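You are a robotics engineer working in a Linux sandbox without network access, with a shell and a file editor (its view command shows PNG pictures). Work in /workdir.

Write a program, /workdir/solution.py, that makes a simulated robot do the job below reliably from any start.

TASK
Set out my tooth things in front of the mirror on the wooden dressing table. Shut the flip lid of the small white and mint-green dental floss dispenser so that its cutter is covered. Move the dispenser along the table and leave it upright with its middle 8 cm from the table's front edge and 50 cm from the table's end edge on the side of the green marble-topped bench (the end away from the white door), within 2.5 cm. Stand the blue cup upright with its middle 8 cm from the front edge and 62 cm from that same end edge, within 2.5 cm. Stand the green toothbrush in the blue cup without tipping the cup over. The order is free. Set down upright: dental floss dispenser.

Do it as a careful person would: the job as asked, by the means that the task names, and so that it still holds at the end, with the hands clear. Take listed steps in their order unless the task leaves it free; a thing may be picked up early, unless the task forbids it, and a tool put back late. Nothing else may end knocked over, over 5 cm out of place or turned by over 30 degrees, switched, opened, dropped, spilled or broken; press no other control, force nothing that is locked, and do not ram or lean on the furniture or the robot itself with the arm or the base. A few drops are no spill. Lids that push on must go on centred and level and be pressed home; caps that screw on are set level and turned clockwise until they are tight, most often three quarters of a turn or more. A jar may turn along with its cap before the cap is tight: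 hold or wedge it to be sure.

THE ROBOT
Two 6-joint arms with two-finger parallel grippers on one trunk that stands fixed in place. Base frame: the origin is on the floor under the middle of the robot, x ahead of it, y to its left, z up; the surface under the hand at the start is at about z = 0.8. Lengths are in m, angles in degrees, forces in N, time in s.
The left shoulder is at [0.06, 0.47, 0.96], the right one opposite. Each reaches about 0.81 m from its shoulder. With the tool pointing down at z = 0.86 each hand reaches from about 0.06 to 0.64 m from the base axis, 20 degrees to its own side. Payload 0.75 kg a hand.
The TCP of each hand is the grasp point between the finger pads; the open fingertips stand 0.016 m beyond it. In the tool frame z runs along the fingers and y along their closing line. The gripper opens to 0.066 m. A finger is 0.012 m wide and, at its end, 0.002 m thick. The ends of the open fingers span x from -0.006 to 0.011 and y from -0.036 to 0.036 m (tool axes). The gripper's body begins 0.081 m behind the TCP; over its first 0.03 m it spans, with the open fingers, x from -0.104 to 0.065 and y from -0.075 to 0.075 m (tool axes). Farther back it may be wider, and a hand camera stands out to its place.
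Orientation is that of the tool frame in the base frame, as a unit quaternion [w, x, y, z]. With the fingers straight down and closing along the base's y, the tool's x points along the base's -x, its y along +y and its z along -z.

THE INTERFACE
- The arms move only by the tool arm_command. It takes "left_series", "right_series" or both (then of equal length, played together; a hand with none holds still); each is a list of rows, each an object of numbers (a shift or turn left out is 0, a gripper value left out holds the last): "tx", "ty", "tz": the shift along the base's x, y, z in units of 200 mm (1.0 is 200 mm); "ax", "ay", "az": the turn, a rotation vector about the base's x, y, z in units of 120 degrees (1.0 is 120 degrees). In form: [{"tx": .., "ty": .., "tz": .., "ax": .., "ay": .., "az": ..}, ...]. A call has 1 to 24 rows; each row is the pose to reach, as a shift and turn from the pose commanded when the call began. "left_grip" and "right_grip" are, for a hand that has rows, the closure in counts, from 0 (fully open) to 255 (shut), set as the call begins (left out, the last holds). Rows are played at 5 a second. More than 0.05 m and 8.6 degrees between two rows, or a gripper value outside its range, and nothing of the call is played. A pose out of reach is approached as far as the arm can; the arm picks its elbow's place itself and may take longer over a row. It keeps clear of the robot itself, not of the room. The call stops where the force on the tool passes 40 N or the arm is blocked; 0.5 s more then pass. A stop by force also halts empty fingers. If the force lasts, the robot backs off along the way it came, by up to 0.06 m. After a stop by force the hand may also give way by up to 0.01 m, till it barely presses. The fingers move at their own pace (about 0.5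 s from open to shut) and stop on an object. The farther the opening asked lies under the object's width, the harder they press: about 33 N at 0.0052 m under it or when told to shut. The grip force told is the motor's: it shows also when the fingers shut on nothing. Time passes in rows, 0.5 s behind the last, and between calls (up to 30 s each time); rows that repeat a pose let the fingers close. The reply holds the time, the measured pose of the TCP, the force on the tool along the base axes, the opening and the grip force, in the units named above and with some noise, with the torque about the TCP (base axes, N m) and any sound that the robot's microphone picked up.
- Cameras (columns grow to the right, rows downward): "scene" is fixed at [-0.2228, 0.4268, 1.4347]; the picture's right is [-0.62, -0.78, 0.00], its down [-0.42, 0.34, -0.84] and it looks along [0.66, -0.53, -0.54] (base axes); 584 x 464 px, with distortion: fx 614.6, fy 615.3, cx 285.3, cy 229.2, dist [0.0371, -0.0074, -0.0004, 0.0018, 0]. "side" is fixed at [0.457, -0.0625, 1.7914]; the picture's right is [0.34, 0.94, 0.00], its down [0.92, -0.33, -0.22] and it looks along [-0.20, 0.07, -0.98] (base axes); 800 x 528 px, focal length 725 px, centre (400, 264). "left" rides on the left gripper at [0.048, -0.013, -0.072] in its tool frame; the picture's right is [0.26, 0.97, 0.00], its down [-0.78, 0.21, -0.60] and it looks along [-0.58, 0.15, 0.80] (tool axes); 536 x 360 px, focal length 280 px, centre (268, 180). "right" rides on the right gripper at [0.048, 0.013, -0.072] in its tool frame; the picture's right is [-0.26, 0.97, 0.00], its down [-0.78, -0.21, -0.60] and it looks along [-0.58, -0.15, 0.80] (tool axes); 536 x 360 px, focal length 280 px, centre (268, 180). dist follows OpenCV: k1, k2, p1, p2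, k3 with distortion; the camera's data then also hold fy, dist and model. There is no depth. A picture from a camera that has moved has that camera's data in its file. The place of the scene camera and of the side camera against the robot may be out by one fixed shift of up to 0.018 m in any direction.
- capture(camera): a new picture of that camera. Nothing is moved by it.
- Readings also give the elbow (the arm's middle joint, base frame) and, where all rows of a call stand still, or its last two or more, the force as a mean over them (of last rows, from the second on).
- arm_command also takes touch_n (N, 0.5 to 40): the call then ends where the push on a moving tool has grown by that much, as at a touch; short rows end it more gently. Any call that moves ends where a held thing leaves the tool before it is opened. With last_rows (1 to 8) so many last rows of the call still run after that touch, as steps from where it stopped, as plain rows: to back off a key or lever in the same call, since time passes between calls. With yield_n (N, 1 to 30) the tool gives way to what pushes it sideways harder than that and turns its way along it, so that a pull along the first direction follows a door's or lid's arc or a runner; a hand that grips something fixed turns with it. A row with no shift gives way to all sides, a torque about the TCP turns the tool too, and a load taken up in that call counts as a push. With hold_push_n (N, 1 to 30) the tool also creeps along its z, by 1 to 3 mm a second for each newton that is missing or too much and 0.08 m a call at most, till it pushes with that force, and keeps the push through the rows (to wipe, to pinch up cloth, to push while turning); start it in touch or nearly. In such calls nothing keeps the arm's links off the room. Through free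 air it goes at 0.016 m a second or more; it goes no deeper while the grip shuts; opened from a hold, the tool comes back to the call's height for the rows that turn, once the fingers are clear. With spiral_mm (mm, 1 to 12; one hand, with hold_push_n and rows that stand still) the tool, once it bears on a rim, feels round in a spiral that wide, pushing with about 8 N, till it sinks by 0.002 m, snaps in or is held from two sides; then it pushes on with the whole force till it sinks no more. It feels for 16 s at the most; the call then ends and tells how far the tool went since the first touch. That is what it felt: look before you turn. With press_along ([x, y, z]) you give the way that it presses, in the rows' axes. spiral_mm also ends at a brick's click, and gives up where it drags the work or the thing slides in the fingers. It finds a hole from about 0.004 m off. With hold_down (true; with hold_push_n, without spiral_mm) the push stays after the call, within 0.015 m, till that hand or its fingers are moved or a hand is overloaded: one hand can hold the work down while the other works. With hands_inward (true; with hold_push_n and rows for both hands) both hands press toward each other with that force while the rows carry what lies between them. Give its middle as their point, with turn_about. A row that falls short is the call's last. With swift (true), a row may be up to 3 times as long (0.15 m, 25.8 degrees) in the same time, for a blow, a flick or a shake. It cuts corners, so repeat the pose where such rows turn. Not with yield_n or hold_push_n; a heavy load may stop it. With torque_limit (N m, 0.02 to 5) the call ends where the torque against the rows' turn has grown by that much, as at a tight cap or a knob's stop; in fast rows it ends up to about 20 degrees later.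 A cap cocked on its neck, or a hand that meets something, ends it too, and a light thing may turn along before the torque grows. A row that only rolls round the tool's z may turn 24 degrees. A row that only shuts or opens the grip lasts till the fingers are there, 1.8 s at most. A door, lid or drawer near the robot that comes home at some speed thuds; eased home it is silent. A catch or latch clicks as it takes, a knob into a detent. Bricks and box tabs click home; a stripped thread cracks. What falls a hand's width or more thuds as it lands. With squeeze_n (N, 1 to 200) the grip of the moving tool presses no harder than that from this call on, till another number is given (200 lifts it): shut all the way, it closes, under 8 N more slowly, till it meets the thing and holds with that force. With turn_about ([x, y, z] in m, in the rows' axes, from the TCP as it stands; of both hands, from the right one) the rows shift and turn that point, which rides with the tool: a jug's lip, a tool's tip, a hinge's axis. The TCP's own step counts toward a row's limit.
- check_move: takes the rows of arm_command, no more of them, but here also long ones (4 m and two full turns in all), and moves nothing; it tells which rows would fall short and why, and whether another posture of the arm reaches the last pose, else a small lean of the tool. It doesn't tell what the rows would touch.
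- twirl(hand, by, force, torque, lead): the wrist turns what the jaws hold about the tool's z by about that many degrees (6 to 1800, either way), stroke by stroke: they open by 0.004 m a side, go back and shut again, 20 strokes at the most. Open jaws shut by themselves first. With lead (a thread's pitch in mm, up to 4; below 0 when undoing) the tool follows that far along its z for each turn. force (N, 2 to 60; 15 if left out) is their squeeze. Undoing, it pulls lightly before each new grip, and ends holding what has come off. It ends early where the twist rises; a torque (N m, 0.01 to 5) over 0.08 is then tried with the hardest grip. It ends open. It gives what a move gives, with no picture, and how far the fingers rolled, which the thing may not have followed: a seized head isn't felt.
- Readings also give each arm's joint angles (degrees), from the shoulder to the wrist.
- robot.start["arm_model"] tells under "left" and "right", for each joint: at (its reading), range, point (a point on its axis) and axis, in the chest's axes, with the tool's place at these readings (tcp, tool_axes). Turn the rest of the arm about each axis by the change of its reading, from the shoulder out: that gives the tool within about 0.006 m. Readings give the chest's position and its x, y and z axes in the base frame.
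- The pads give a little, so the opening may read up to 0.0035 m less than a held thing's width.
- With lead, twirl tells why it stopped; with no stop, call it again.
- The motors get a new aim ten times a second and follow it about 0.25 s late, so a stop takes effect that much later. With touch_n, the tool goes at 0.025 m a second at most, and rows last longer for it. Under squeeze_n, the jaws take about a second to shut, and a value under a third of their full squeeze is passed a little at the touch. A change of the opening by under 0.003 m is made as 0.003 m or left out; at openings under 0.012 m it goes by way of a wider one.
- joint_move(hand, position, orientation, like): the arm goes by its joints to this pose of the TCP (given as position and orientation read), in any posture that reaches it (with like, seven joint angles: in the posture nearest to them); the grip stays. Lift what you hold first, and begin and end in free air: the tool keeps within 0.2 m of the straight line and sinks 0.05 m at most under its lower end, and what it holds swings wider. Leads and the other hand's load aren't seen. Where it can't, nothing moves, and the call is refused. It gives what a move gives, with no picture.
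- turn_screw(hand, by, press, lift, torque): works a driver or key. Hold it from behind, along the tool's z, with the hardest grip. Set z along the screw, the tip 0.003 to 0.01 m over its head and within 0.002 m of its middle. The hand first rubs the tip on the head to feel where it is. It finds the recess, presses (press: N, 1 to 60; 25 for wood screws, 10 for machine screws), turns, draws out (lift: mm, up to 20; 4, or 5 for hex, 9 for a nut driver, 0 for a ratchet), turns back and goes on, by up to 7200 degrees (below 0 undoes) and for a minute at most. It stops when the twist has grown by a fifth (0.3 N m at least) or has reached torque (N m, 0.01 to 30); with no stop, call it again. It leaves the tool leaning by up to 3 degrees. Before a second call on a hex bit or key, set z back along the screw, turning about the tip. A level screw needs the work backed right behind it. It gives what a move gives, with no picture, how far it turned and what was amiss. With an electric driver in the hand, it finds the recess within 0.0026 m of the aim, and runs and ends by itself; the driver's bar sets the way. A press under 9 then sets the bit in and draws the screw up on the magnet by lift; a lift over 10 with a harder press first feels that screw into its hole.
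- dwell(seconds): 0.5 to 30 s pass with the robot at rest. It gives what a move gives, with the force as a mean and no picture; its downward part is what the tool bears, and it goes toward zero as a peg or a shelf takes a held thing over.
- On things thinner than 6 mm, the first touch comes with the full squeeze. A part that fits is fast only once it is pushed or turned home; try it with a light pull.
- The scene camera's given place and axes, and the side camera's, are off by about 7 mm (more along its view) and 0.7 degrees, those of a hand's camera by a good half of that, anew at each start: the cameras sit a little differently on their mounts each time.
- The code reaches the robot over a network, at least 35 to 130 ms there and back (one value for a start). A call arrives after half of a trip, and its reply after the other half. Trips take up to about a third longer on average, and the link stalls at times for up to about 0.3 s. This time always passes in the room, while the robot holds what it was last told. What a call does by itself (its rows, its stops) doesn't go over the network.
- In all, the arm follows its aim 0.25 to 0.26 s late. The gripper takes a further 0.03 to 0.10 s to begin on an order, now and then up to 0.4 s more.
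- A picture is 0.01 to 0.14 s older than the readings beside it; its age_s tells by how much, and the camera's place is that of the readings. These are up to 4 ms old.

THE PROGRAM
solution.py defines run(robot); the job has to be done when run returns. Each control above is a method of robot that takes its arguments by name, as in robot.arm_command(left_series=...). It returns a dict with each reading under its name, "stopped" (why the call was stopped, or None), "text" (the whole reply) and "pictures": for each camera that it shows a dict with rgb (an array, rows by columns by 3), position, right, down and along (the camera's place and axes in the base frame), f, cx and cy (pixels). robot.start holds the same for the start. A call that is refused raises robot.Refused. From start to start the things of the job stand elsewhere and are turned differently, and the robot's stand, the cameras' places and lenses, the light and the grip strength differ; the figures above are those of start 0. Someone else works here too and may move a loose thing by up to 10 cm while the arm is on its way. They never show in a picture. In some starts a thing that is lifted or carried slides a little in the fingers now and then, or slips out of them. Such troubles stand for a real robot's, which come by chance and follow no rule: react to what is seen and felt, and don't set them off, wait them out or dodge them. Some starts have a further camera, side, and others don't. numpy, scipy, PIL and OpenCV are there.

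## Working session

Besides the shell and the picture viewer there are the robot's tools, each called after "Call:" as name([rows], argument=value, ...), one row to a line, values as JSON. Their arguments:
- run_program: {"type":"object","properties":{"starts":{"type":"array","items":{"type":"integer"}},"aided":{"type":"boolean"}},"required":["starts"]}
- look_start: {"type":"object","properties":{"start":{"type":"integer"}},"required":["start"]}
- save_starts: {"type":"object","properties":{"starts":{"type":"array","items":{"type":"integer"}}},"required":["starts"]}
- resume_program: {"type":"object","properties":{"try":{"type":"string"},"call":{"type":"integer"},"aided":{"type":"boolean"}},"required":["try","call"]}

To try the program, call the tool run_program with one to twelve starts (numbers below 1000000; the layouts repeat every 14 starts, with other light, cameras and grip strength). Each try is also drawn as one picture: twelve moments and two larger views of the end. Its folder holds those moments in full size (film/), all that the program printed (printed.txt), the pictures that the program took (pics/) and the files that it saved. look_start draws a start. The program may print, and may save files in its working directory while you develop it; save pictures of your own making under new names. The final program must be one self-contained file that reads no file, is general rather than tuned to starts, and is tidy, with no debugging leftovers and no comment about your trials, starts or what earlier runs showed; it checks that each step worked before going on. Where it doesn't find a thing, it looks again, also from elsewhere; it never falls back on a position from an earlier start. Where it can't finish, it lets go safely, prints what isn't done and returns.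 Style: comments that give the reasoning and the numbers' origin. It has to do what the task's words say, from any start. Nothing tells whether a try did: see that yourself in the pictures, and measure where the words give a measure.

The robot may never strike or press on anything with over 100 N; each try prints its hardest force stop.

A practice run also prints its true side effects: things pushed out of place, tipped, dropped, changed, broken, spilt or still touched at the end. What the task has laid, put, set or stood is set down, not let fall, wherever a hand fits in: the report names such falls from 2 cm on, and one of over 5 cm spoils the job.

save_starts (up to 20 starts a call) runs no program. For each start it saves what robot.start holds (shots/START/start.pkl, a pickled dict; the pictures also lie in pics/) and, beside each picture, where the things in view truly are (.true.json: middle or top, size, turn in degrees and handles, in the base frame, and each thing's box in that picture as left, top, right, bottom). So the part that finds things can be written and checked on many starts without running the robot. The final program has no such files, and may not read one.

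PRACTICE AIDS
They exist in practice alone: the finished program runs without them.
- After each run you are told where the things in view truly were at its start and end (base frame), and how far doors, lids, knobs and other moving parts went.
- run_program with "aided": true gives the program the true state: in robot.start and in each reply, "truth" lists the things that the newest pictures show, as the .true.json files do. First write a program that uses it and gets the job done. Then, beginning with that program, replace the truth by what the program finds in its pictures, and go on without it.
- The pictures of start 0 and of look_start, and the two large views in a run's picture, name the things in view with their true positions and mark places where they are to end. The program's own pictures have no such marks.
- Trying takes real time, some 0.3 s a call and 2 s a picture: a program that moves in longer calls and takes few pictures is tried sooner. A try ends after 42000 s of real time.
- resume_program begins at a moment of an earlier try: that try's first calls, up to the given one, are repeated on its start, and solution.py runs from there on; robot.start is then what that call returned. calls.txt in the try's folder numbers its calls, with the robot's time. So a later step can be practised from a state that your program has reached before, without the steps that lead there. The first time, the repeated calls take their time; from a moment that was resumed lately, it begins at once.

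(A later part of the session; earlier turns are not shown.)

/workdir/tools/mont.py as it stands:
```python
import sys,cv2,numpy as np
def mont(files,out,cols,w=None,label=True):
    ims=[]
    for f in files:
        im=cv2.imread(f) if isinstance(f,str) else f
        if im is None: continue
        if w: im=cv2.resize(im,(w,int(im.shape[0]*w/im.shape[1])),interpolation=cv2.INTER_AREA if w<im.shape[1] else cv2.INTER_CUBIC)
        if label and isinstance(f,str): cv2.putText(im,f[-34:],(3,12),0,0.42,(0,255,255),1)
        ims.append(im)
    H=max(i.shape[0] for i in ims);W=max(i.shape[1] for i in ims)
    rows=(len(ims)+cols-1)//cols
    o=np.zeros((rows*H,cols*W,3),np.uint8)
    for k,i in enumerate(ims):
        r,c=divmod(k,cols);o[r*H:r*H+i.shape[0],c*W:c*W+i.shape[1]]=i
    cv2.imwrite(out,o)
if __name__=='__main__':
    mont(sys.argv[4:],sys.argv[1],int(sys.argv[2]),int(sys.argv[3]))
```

View /workdir/view/a.png

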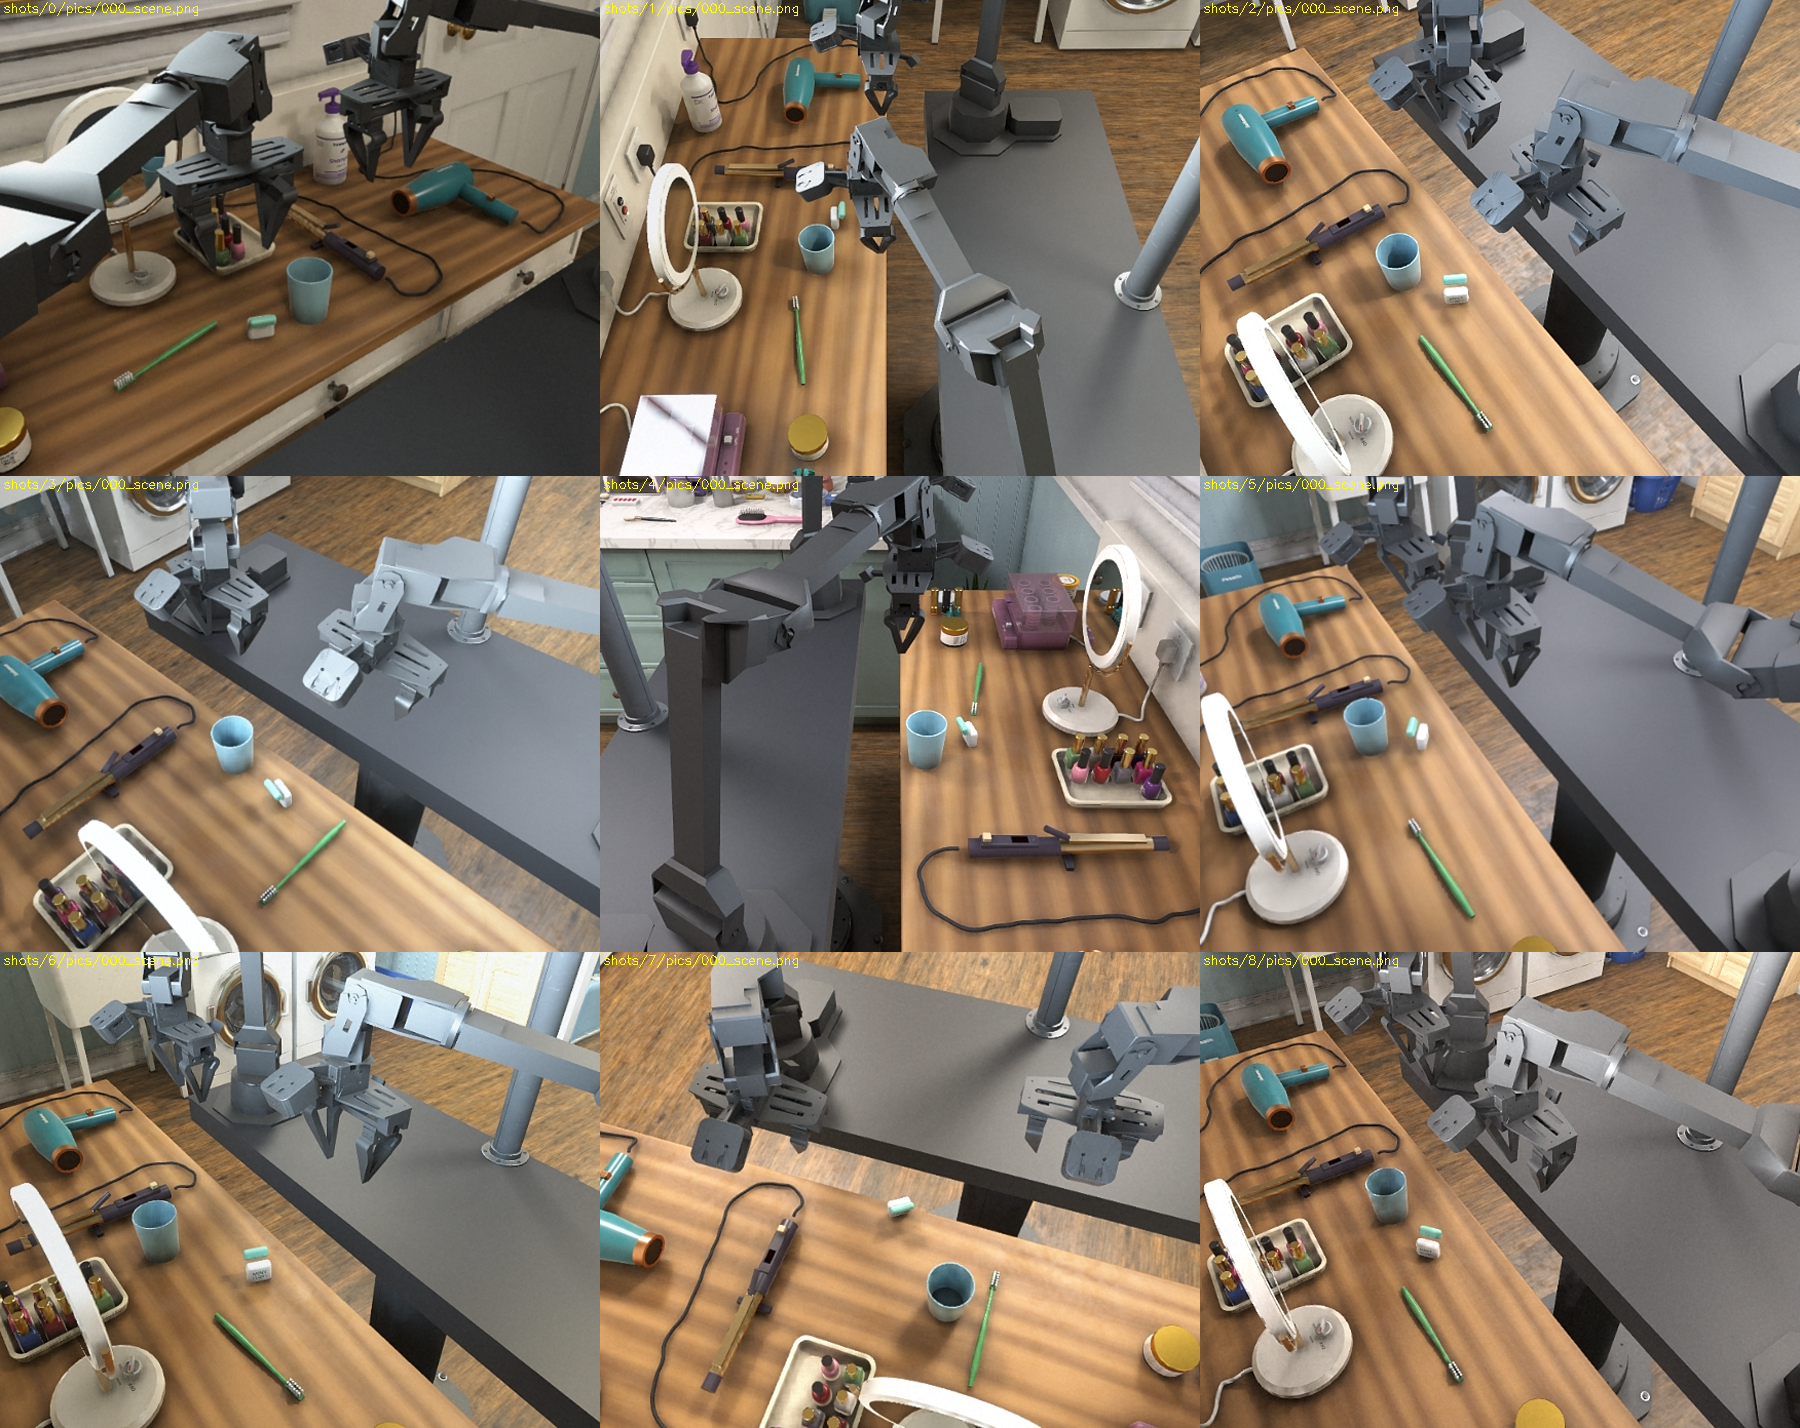

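View /workdir/view/b.png

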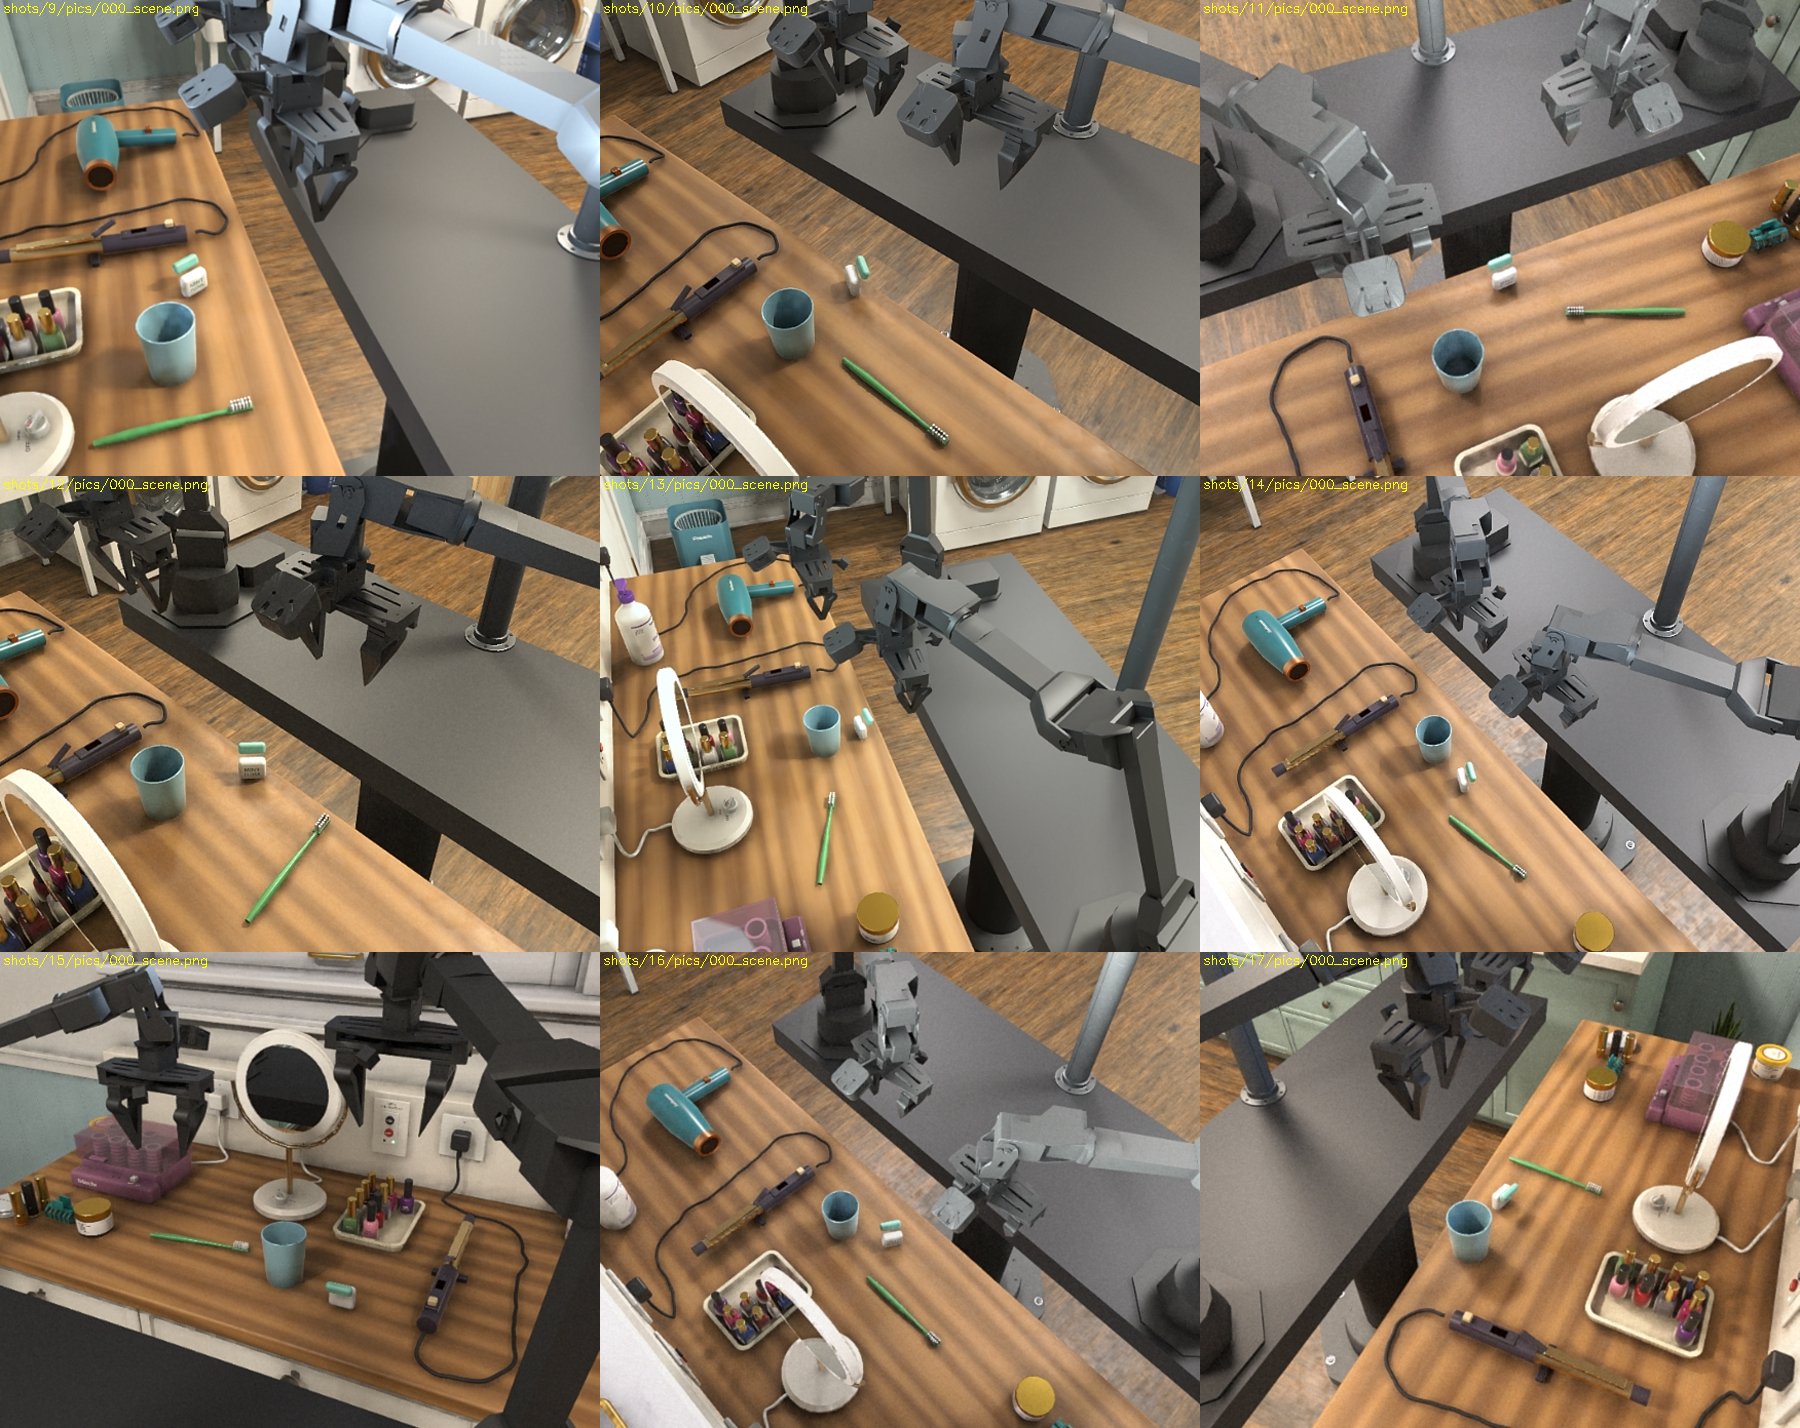

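```bash
cd /workdir; python3 tools/mont.py view/a.png 3 640 shots/{1,2,3,4,5,6,7,8,9,10,11,12}/pics/000_side.png; python3 tools/mont.py view/b.png 3 536 shots/{1,2,3,7,10,12}/pics/000_{left,right}.png; python3 -c "
import pickle
for s in range(20):
    p=pickle.load(open(f'shots/{s}/start.pkl','rb'))['pictures']
    print(s,[(k,p[k]['rgb'].shape[:2],p[k]['f'],p[k]['cx'],p[k]['cy'],p[k].get('model')) for k in p], p['scene'].get('dist'))
"
```

```text
0 [('scene', (464, 584), 614.6, 285.3, 229.2, 'radial'), ('right', (360, 536), 280.3, 268.0, 180.0, None), ('left', (360, 536), 280.3, 268.0, 180.0, None), ('side', (528, 800), 725.3, 400.0, 264.0, None)] [ 0.0371 -0.0074 -0.0004  0.0018  0.    ]
1 [('scene', (464, 584), 623.5, 285.3, 229.2, 'radial'), ('right', (360, 536), 280.3, 268.0, 180.0, None), ('left', (360, 536), 280.3, 268.0, 180.0, None), ('side', (528, 800), 725.3, 400.0, 264.0, None)] [ 0.0371 -0.0074 -0.0004  0.0018  0.    ]
2 [('scene', (464, 584), 521.1, 285.3, 229.2, 'radial'), ('right', (360, 536), 280.3, 268.0, 180.0, None), ('left', (360, 536), 280.3, 268.0, 180.0, None), ('side', (528, 800), 725.3, 400.0, 264.0, None)] [ 0.0371 -0.0074 -0.0004  0.0018  0.    ]
3 [('scene', (464, 584), 516.4, 285.3, 229.2, 'radial'), ('right', (360, 536), 280.3, 268.0, 180.0, None), ('left', (360, 536), 280.3, 268.0, 180.0, None), ('side', (528, 800), 725.3, 400.0, 264.0, None)] [ 0.0371 -0.0074 -0.0004  0.0018  0.    ]
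4 [('scene', (464, 584), 520.6, 285.3, 229.2, 'radial'), ('right', (360, 536), 280.3, 268.0, 180.0, None), ('left', (360, 536), 280.3, 268.0, 180.0, None), ('side', (528, 800), 725.3, 400.0, 264.0, None)] [ 0.0371 -0.0074 -0.0004  0.0018  0.    ]
5 [('scene', (464, 584), 501.2, 285.3, 229.2, 'radial'), ('right', (360, 536), 280.3, 268.0, 180.0, None), ('left', (360, 536), 280.3, 268.0, 180.0, None), ('side', (528, 800), 725.3, 400.0, 264.0, None)] [ 0.0371 -0.0074 -0.0004  0.0018  0.    ]
6 [('scene', (464, 584), 517.3, 285.3, 229.2, 'radial'), ('right', (360, 536), 280.3, 268.0, 180.0, None), ('left', (360, 536), 280.3, 268.0, 180.0, None), ('side', (528, 800), 589.7, 400.0, 264.0, None)] [ 0.0371 -0.0074 -0.0004  0.0018  0.    ]
7 [('scene', (464, 584), 531.7, 285.3, 229.2, 'radial'), ('right', (360, 536), 280.3, 268.0, 180.0, None), ('left', (360, 536), 280.3, 268.0, 180.0, None), ('side', (528, 800), 725.3, 400.0, 264.0, None)] [ 0.0371 -0.0074 -0.0004  0.0018  0.    ]
8 [('scene', (464, 584), 503.5, 285.3, 229.2, 'radial'), ('right', (360, 536), 280.3, 268.0, 180.0, None), ('left', (360, 536), 280.3, 268.0, 180.0, None), ('side', (528, 800), 725.3, 400.0, 264.0, None)] [ 0.0371 -0.0074 -0.0004  0.0018  0.    ]
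9 [('scene', (464, 584), 594.9, 285.3, 229.2, 'radial'), ('right', (360, 536), 280.3, 268.0, 180.0, None), ('left', (360, 536), 280.3, 268.0, 180.0, None), ('side', (528, 800), 725.3, 400.0, 264.0, None)] [ 0.0371 -0.0074 -0.0004  0.0018  0.    ]
10 [('scene', (464, 584), 581.8, 285.3, 229.2, 'radial'), ('right', (360, 536), 280.3, 268.0, 180.0, None), ('left', (360, 536), 280.3, 268.0, 180.0, None), ('side', (528, 800), 579.6, 400.0, 264.0, None)] [ 0.0371 -0.0074 -0.0004  0.0018  0.    ]
11 [('scene', (464, 584), 582.5, 285.3, 229.2, 'radial'), ('right', (360, 536), 280.3, 268.0, 180.0, None), ('left', (360, 536), 280.3, 268.0, 180.0, None), ('side', (528, 800), 725.3, 400.0, 264.0, None)] [ 0.0371 -0.0074 -0.0004  0.0018  0.    ]
12 [('scene', (464, 584), 594.8, 285.3, 229.2, 'radial'), ('right', (360, 536), 280.3, 268.0, 180.0, None), ('left', (360, 536), 280.3, 268.0, 180.0, None), ('side', (528, 800), 725.3, 400.0, 264.0, None)] [ 0.0371 -0.0074 -0.0004  0.0018  0.    ]
13 [('scene', (464, 584), 623.5, 285.3, 229.2, 'radial'), ('right', (360, 536), 280.3, 268.0, 180.0, None), ('left', (360, 536), 280.3, 268.0, 180.0, None), ('side', (528, 800), 725.3, 400.0, 264.0, None)] [ 0.0371 -0.0074 -0.0004  0.0018  0.    ]
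14 [('scene', (464, 584), 623.5, 285.3, 229.2, 'radial'), ('right', (360, 536), 280.3, 268.0, 180.0, None), ('left', (360, 536), 280.3, 268.0, 180.0, None), ('side', (528, 800), 725.3, 400.0, 264.0, None)] [ 0.0371 -0.0074 -0.0004  0.0018  0.    ]
15 [('scene', (464, 584), 623.5, 285.3, 229.2, 'radial'), ('right', (360, 536), 280.3, 268.0, 180.0, None), ('left', (360, 536), 280.3, 268.0, 180.0, None), ('side', (528, 800), 725.3, 400.0, 264.0, None)] [ 0.0371 -0.0074 -0.0004  0.0018  0.    ]
16 [('scene', (464, 584), 623.5, 285.3, 229.2, 'radial'), ('right', (360, 536), 280.3, 268.0, 180.0, None), ('left', (360, 536), 280.3, 268.0, 180.0, None), ('side', (528, 800), 725.3, 400.0, 264.0, None)] [ 0.0371 -0.0074 -0.0004  0.0018  0.    ]
17 [('scene', (464, 584), 530.0, 285.3, 229.2, 'radial'), ('right', (360, 536), 280.3, 268.0, 180.0, None), ('left', (360, 536), 280.3, 268.0, 180.0, None), ('side', (528, 800), 725.3, 400.0, 264.0, None)] [ 0.0371 -0.0074 -0.0004  0.0018  0.    ]
18 [('scene', (464, 584), 623.5, 285.3, 229.2, 'radial'), ('right', (360, 536), 280.3, 268.0, 180.0, None), ('left', (360, 536), 280.3, 268.0, 180.0, None), ('side', (528, 800), 669.4, 400.0, 264.0, None)] [ 0.0371 -0.0074 -0.0004  0.0018  0.    ]
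19 [('scene', (464, 584), 483.6, 285.3, 229.2, 'radial'), ('right', (360, 536), 280.3, 268.0, 180.0, None), ('left', (360, 536), 280.3, 268.0, 180.0, None), ('side', (528, 800), 725.3, 400.0, 264.0, None)] [ 0.0371 -0.0074 -0.0004  0.0018  0.    ]
```

View /workdir/view/a.png

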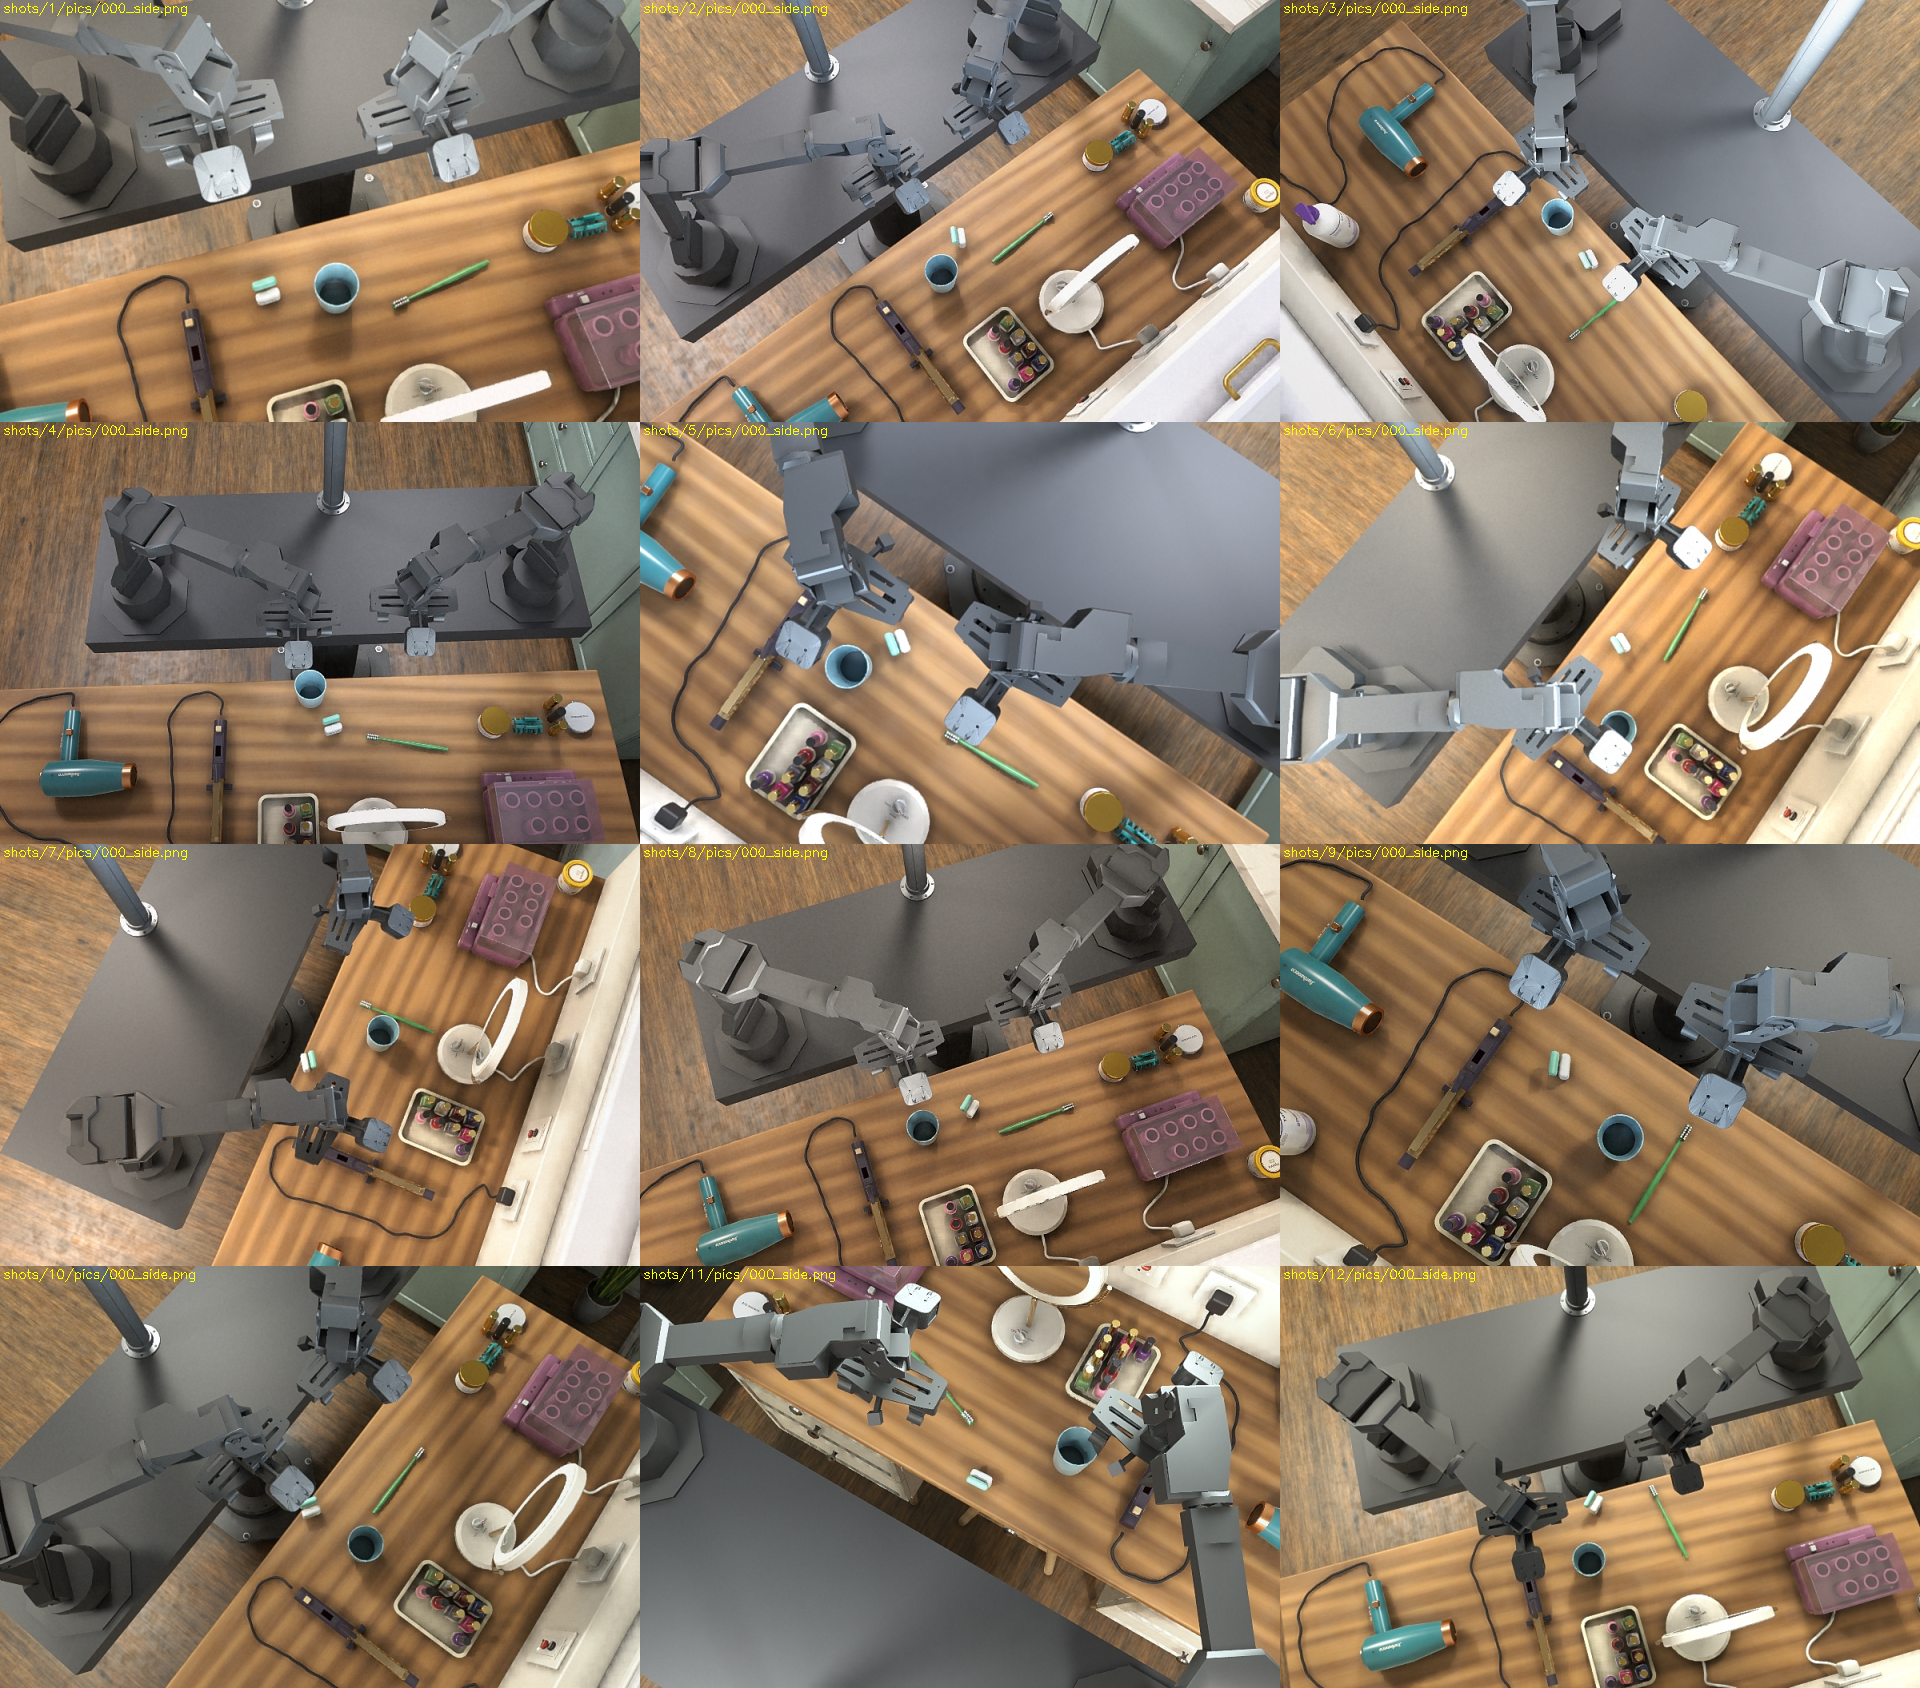

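View /workdir/view/b.png

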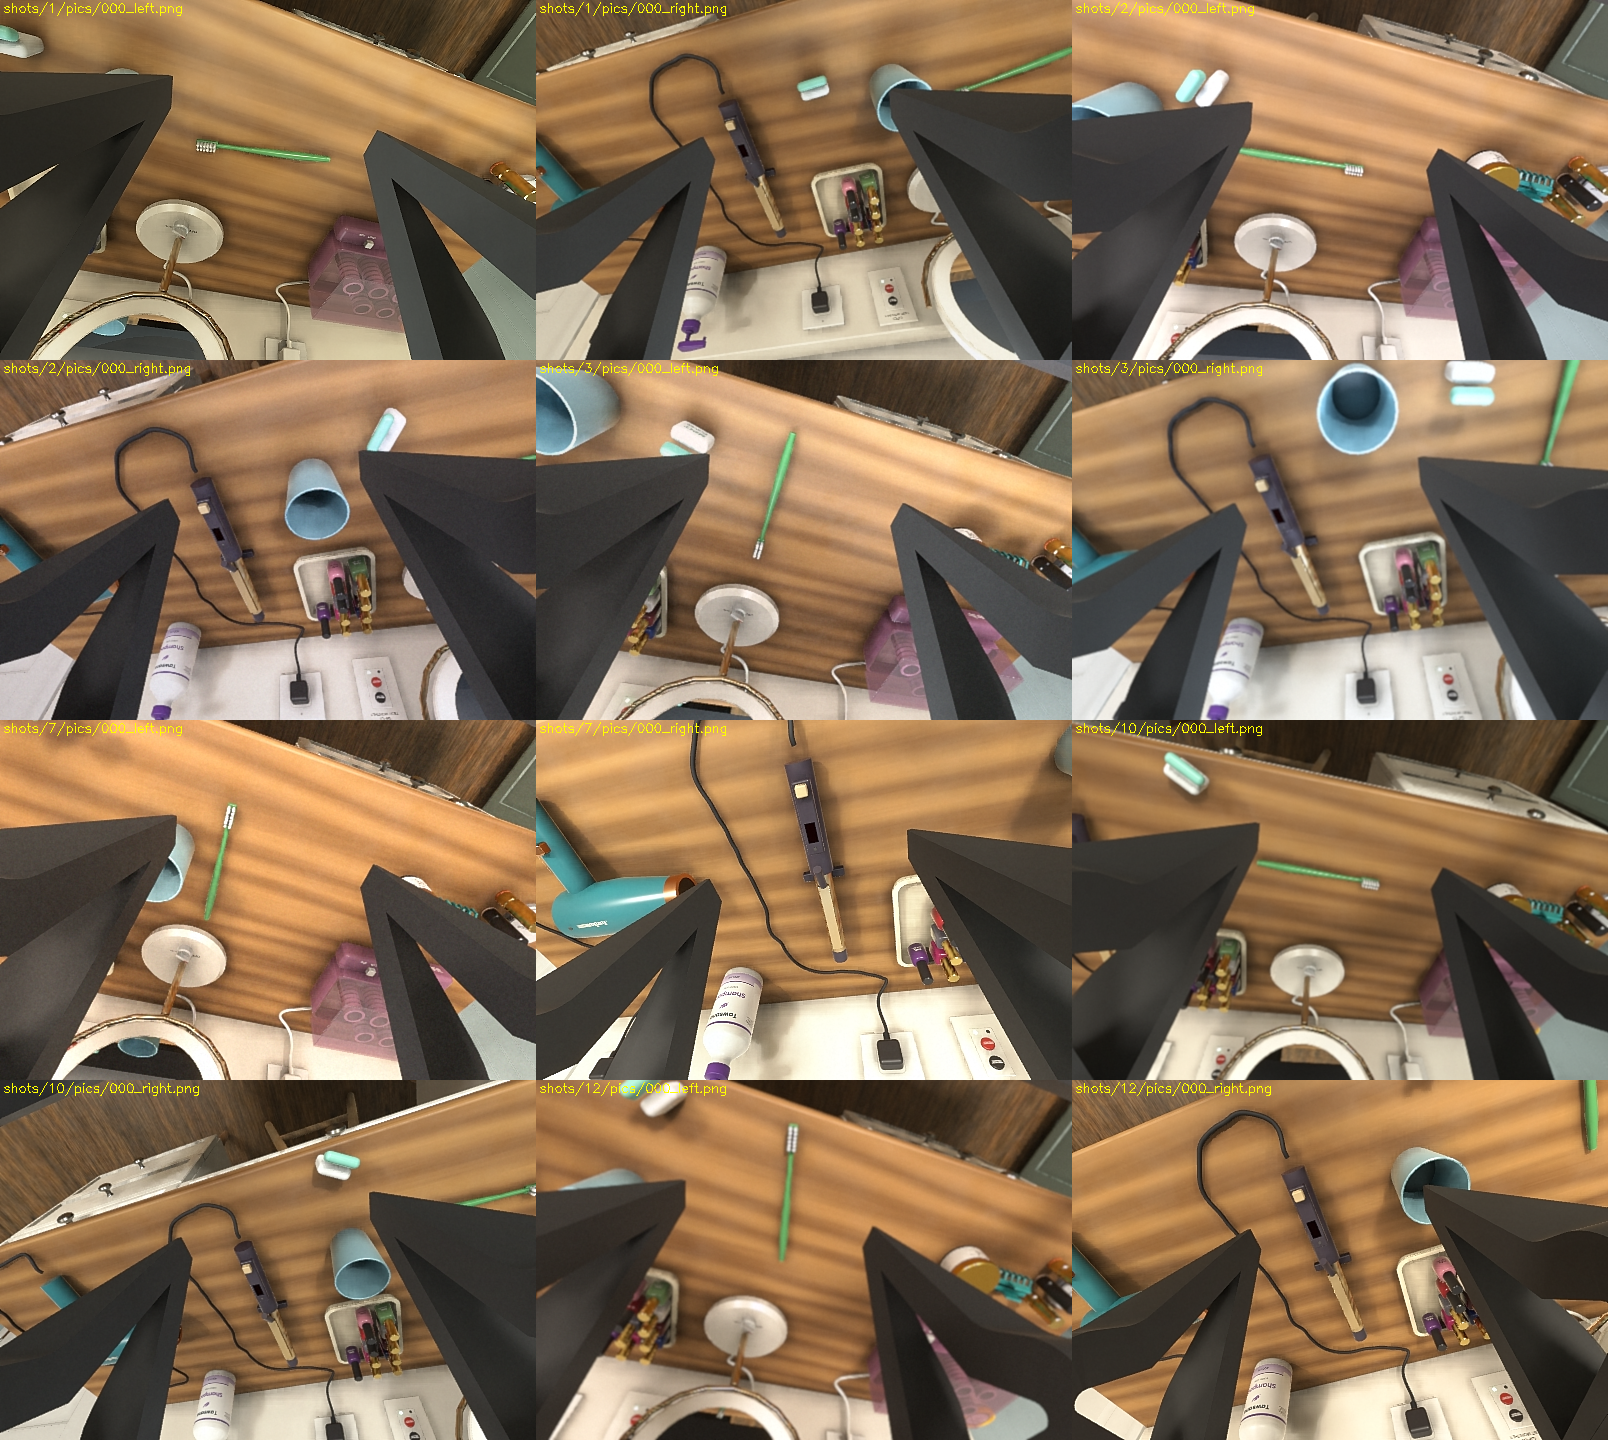

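```bash
cd /workdir; cat > tools/camerr.py <<'E'
import json,pickle,numpy as np,cv2
from scipy.spatial.transform import Rotation as Rot
from scipy.optimize import least_squares
np.set_printoptions(precision=1,suppress=True,linewidth=200)
def proj(p,P,dr=np.zeros(3),dt=np.zeros(3)):
    R=np.array([p['right'],p['down'],p['along']])@Rot.from_rotvec(dr).as_matrix().T
    q=(P-p['position']-dt)@R.T
    x=q[:,0]/q[:,2];y=q[:,1]/q[:,2]
    if 'dist' in p:
        k1,k2,p1,p2,k3=p['dist'];r2=x*x+y*y;s=1+k1*r2+k2*r2*r2
        x,y=x*s+2*p1*x*y+p2*(r2+2*x*x),y*s+p1*(r2+2*y*y)+2*p2*x*y
    return np.c_[p['f']*x+p['cx'],p.get('fy',p['f'])*y+p['cy']]
for s in range(0,8):
    st=pickle.load(open(f'shots/{s}/start.pkl','rb'))
    for c in ['scene','side','left','right']:
        p=st['pictures'][c]
        T=json.load(open(f'shots/{s}/pics/000_{c}.true.json'))['things']
        out=[]
        for t in T:
            if 'box' in t and t['name'] in('dental floss box','nail polish bottle cap','lighted mirror dial','curling iron switch','hair wax jar lid','dental floss box lid'):
                b=t['box'];u=proj(p,np.array([t['centre']]))[0]
                out.append((t['name'][-8:],np.array([(b[0]+b[2])/2,(b[1]+b[3])/2])-u))
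        print(s,c,' '.join(f'{n}{d}' for n,d in out))
E
python3 tools/camerr.py
```

```text
0 scene  box lid[3.2 7. ] loss box[1.8 7.1] n switch[1.9 7.7]  jar lid[10.5  9.2] ttle cap[1.6 7.5] ttle cap[2.5 7.3] ror dial[1.6 7.3]
0 side  box lid[-3.8 -6.7] loss box[-3.9 -6.6] n switch[-4.2 -7.2]  jar lid[-3.4 -6.8] ttle cap[-4.9 -7.3] ttle cap[-4.9 -7.4] ror dial[-4.1 -6.2]
0 left  box lid[-14.5  -8.3]  jar lid[  3.3 -14.8] ror dial[0.2 0.5]
0 right  box lid[-7.3 -5.8] loss box[-14.2  -6.5] n switch[-7.4 -4.5] ttle cap[-7.  -6.1] ttle cap[-7.6 -6.4]
1 scene  box lid[-4.3  3.9] loss box[-4.1  3.4] n switch[-5.2  3.7]  jar lid[-4.4  4.9] ror dial[-5.   3.9] ttle cap[-4.3  3.7] ttle cap[-4.8  3.8]
1 side  box lid[  0.7 -12. ] loss box[  0.4 -11.7] n switch[  1.3 -13.2]  jar lid[-1.8 -8.5] ror dial[ -2.  -12.2] ttle cap[ -1.5 -14. ] ttle cap[ -1.5 -14.4]
1 left  box lid[  1.9 -20.9] loss box[ -6.8 -19.3] ror dial[-11.5  -3.4]
1 right  box lid[-15.3  -6. ] loss box[-14.3  -3.9] n switch[-15.3  -5.9] ttle cap[-14.9  -7.1] ttle cap[-14.1  -7.1]
2 scene  box lid[ 6.2 -1.3] loss box[ 5.5 -0.4] n switch[ 6.1 -1.3] ttle cap[ 6.2 -2.1] ttle cap[ 6.6 -2.2] ror dial[ 6.5 -1.7]
2 side  box lid[ 0.4 -2.2] loss box[-0.1 -2.3] n switch[ 1.7 -3.1]  jar lid[-1.6 -0.9] ttle cap[-0.1 -3.5] ttle cap[-0.5 -3.5] ror dial[-0.5 -3.2]
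2 left  box lid[-10.5  -2.1] loss box[-10.3  -3. ]  jar lid[  0.9 -17.3] ror dial[-2.5 -1.4]
2 right  box lid[  6.3 -21.5] loss box[  8.2 -20.4] n switch[ -0.4 -18.1] ttle cap[  0.2 -15.9] ttle cap[  0.9 -15.6]
3 scene  box lid[ 7.7 -3.6] loss box[ 7.8 -3.6] n switch[7.6 0.5]  jar lid[  4.1 -38. ]
3 side  box lid[7.6 2.9] loss box[7.  3.2] ttle cap[8.3 3.1] ttle cap[8.8 2.9]  jar lid[8.  1.9] ttle cap[8.8 3. ] ttle cap[8.6 3.1]
3 left  box lid[-2.8  6.4] loss box[ 2.7 14.7] ttle cap[-0.  13.7]
3 right  box lid[ -0.9 -10.1] loss box[  1.5 -11.2] n switch[ -3.6 -10.8] ttle cap[-3.8 -8.3] ttle cap[-3.8 -7.9] ttle cap[-4.  -6.2] ttle cap[-4.  -7.9]
4 scene  box lid[-4.2  4.4] loss box[-3.9  3.9] n switch[-6.4  1.9] ttle cap[-7.   4.3]  jar lid[-1.7  5.1] ttle cap[-7.6  4.3] ttle cap[-6.9  4.4] ttle cap[-7.1  4.3]
4 side  box lid[-4.8  2.1] loss box[-4.7  2. ] n switch[-4.   1.8] ttle cap[-5.3  0.8]  jar lid[-5.3  2.2] ttle cap[-4.9  1. ] ttle cap[-5.4  0.8] ttle cap[-4.8  1. ]
4 left loss box[17.5 15.1]  jar lid[9.6 5.7] ttle cap[ 7. 14.]
4 right  box lid[-6.2 -1.3] loss box[-5.2 -1.3] ttle cap[-0.1 -1. ] ttle cap[ 0.3 -0.8] ttle cap[0.6 2. ] ttle cap[ 0.4 -0.8]
5 scene  box lid[-5.7  5.6] loss box[-4.8  5.8] n switch[-4.9  5.6] ttle cap[-6.9  5.2] ttle cap[-6.6  6.8] ttle cap[-6.7  5.5] ttle cap[-6.8  7.1]  jar lid[-6.8 -9.2]
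5 side  box lid[-9.4  9.1] loss box[-9.3  9.4] n switch[-9.9 10. ] ttle cap[-10.3  10. ] ttle cap[-10.1  10.3] ttle cap[-10.   10.8] ttle cap[-10.2  10.5]  jar lid[-8.7  9.6]
5 left  box lid[-7.4 -6.2] loss box[-8.  -2.9] ttle cap[ 0.2 -0.7] ttle cap[5.1 0.9] ttle cap[ 1.3 -0.9]  jar lid[  4.1 -15.8]
5 right  box lid[ 2.6 23. ] loss box[ 4.  25.4] n switch[ 0.7 14.9] ttle cap[-3.8 22.5] ttle cap[-4.1 22.9] ttle cap[-4.7 24.6] ttle cap[-4.7 24. ]
6 scene  box lid[-2.6 10.5] loss box[-2.9 10.3] n switch[-0.5  9.9] ttle cap[-2.4 10.4] ttle cap[-2.1 10.2]  jar lid[ -7.9 -13.6]
6 side  box lid[5.3 4.7] loss box[5.1 4.5] n switch[5.7 3. ] ttle cap[4.2 3.4] ttle cap[3.4 3.9]  jar lid[4.1 6.6] ttle cap[3.7 3.6] ttle cap[3.8 3.7]
6 left  box lid[  5.4 -12.9] loss box[  5.8 -13. ]  jar lid[ 17.9 -20.5]
6 right  box lid[-28.4  25.4] loss box[-26.2  23.4] n switch[-8.4 10. ] ttle cap[-7.   1.1] ttle cap[-8.1  0.1] ttle cap[-5.8  2.3] ttle cap[-6.8 -0.4]
7 scene  box lid[6.3 3.4] loss box[5.7 3.3] n switch[4.7 5.1] ttle cap[6.8 6.8] ttle cap[7.6 6.3] ttle cap[7.9 7.6]  jar lid[12.7  4.3] ttle cap[8.4 7. ]
7 side  box lid[-3.5 -6.3] loss box[-3.1 -6.1] ttle cap[-3.7 -5.7] ttle cap[-3.8 -5.6] ttle cap[-3.8 -5.7]  jar lid[-2.2 -5.5] ttle cap[-3.6 -5.5]
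7 left  jar lid[20.2 -5.4]
7 right n switch[17.4  0.9] ttle cap[12.7 13.1]
```

```bash
cd /workdir; mkdir -p dev; cat > dev/base.py <<'E'
import numpy as np, pickle, time, os, sys
from scipy.spatial.transform import Rotation as Rot
np.set_printoptions(precision=4,suppress=True,linewidth=200)
DOWN=np.diag([-1.,1.,-1.])
def Rz(a): return Rot.from_euler('z',a,degrees=True).as_matrix()
def Ry(a): return Rot.from_euler('y',a,degrees=True).as_matrix()
def Rx(a): return Rot.from_euler('x',a,degrees=True).as_matrix()
def tool(az,tilt,roll=0):
    "fingers lean by tilt towards azimuth az; roll about the tool axis"
    return Rz(az)@Ry(-tilt)@DOWN@Rz(roll)
class Dev:
    def __init__(s,robot):
        s.r=robot; s.last=robot.start; s.log=[('start',{},robot.start)]
    def call(s,name,**kw):
        o=getattr(s.r,name)(**kw); s.log.append((name,kw,o))
        if 'left_position' in o: s.last=o
        return o
    def pose(s,h):
        q=s.last[h+'_orientation']
        return np.array(s.last[h+'_position']),Rot.from_quat([q[1],q[2],q[3],q[0]]).as_matrix()
    def rows(s,d,rv,step=0.04,astep=8,hold=0):
        n=max(1,int(np.ceil(max(np.linalg.norm(d)/step,np.degrees(np.linalg.norm(rv))/astep))))
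        out=[]
        for k in list(range(1,n+1))+[n]*hold:
            a=d*k/n/0.2;b=np.degrees(rv)*k/n/120
            out.append(dict(tx=a[0],ty=a[1],tz=a[2],ax=b[0],ay=b[1],az=b[2]))
        return [{k:float(v) for k,v in r.items()} for r in out]
    def shift(s,h,d,rv=np.zeros(3),step=0.04,hold=0,grip=None,**kw):
        rows=s.rows(np.array(d,float),np.array(rv,float),step,hold=hold)
        if grip is not None: kw[h+'_grip']=grip
        return s.call('arm_command',**{h+'_series':rows},**kw)
    def move(s,h,p,R=None,step=0.04,fix=0,**kw):
        for i in range(1+fix):
            p0,R0=s.pose(h)
            rv=Rot.from_matrix(R@R0.T).as_rotvec() if R is not None else np.zeros(3)
            d=np.array(p)-p0
            n=max(np.linalg.norm(d)/step,np.degrees(np.linalg.norm(rv))/8)
            m=int(np.ceil(n/22)) or 1
            for j in range(m): o=s.shift(h,d/m,rv/m,step,**kw)
            p1,R1=s.pose(h)
            print(h,'move',np.array(p),'err mm',np.round((p1-p)*1000,1),'deg',np.round(np.degrees(Rot.from_matrix(R1@R.T).as_rotvec()),1) if R is not None else '',o['stopped'],'t',o['t'],'F',o[h+'_ft_force'],'q',o[h+'_joint angles'],list(o.get('pictures',{})))
        return o
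    def truth(s,name):
        for n,k,o in s.log[::-1]:
            for t in o.get('truth',[]) or []:
                if t['name']==name: return t
    def save(s):
        pickle.dump(s.log,open('log.pkl','wb'))
E
cat > dev/e1.py <<'E'
def run(robot):
    D=Dev(robot)
    print(os.getcwd(), os.path.exists('/workdir/dev'), [m for m in dir(robot) if not m.startswith('_')])
    print(type(robot.start['truth']), str(robot.start['truth'])[:300])
    try:
        fb=np.array(D.truth('dental floss box')['centre'])
        o=D.move('left',[0.30,0.40,1.05],tool(0,0),fix=1); print(o['text']); print({k:type(v) for k,v in o.items()})
        o=D.call('capture',camera='left'); print(o['text']); print({k:type(v) for k,v in o.items()})
        D.move('left',[0.28,0.55,1.02],tool(45,0),fix=1); D.call('capture',camera='left')
        D.move('left',[0.28,0.62,0.95],tool(45,-20),fix=1); D.call('capture',camera='left')
        D.move('left',[0.25,0.40,1.05],tool(0,0))
        D.move('right',fb+[-0.03,0,0.14],tool(0,0),fix=2); D.call('capture',camera='right')
        D.move('right',fb+[-0.02,0,0.09],tool(-24,0),fix=2); D.call('capture',camera='right')
        D.move('right',fb+[0,0,0.06],tool(-24,0),fix=2); D.call('capture',camera='right')
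        D.move('right',fb+[0,0,0.10],tool(-24,0))
        D.move('right',fb+[0,0,0.08],tool(66,20),fix=1); D.call('capture',camera='right')
        D.move('right',fb+[0,0,0.09],tool(66,20,-90),fix=1); D.call('capture',camera='right')
        D.move('right',fb+[0,0,0.06],tool(66,10,-90),fix=1); D.call('capture',camera='right');D.call('capture',camera='side');D.call('capture',camera='scene')
        D.shift('right',[0,0,0.02],grip=255,hold=3); D.call('capture',camera='right')
    finally:
        D.save()
E
cat dev/base.py dev/e1.py > solution.py
```

```text
(no output)
```

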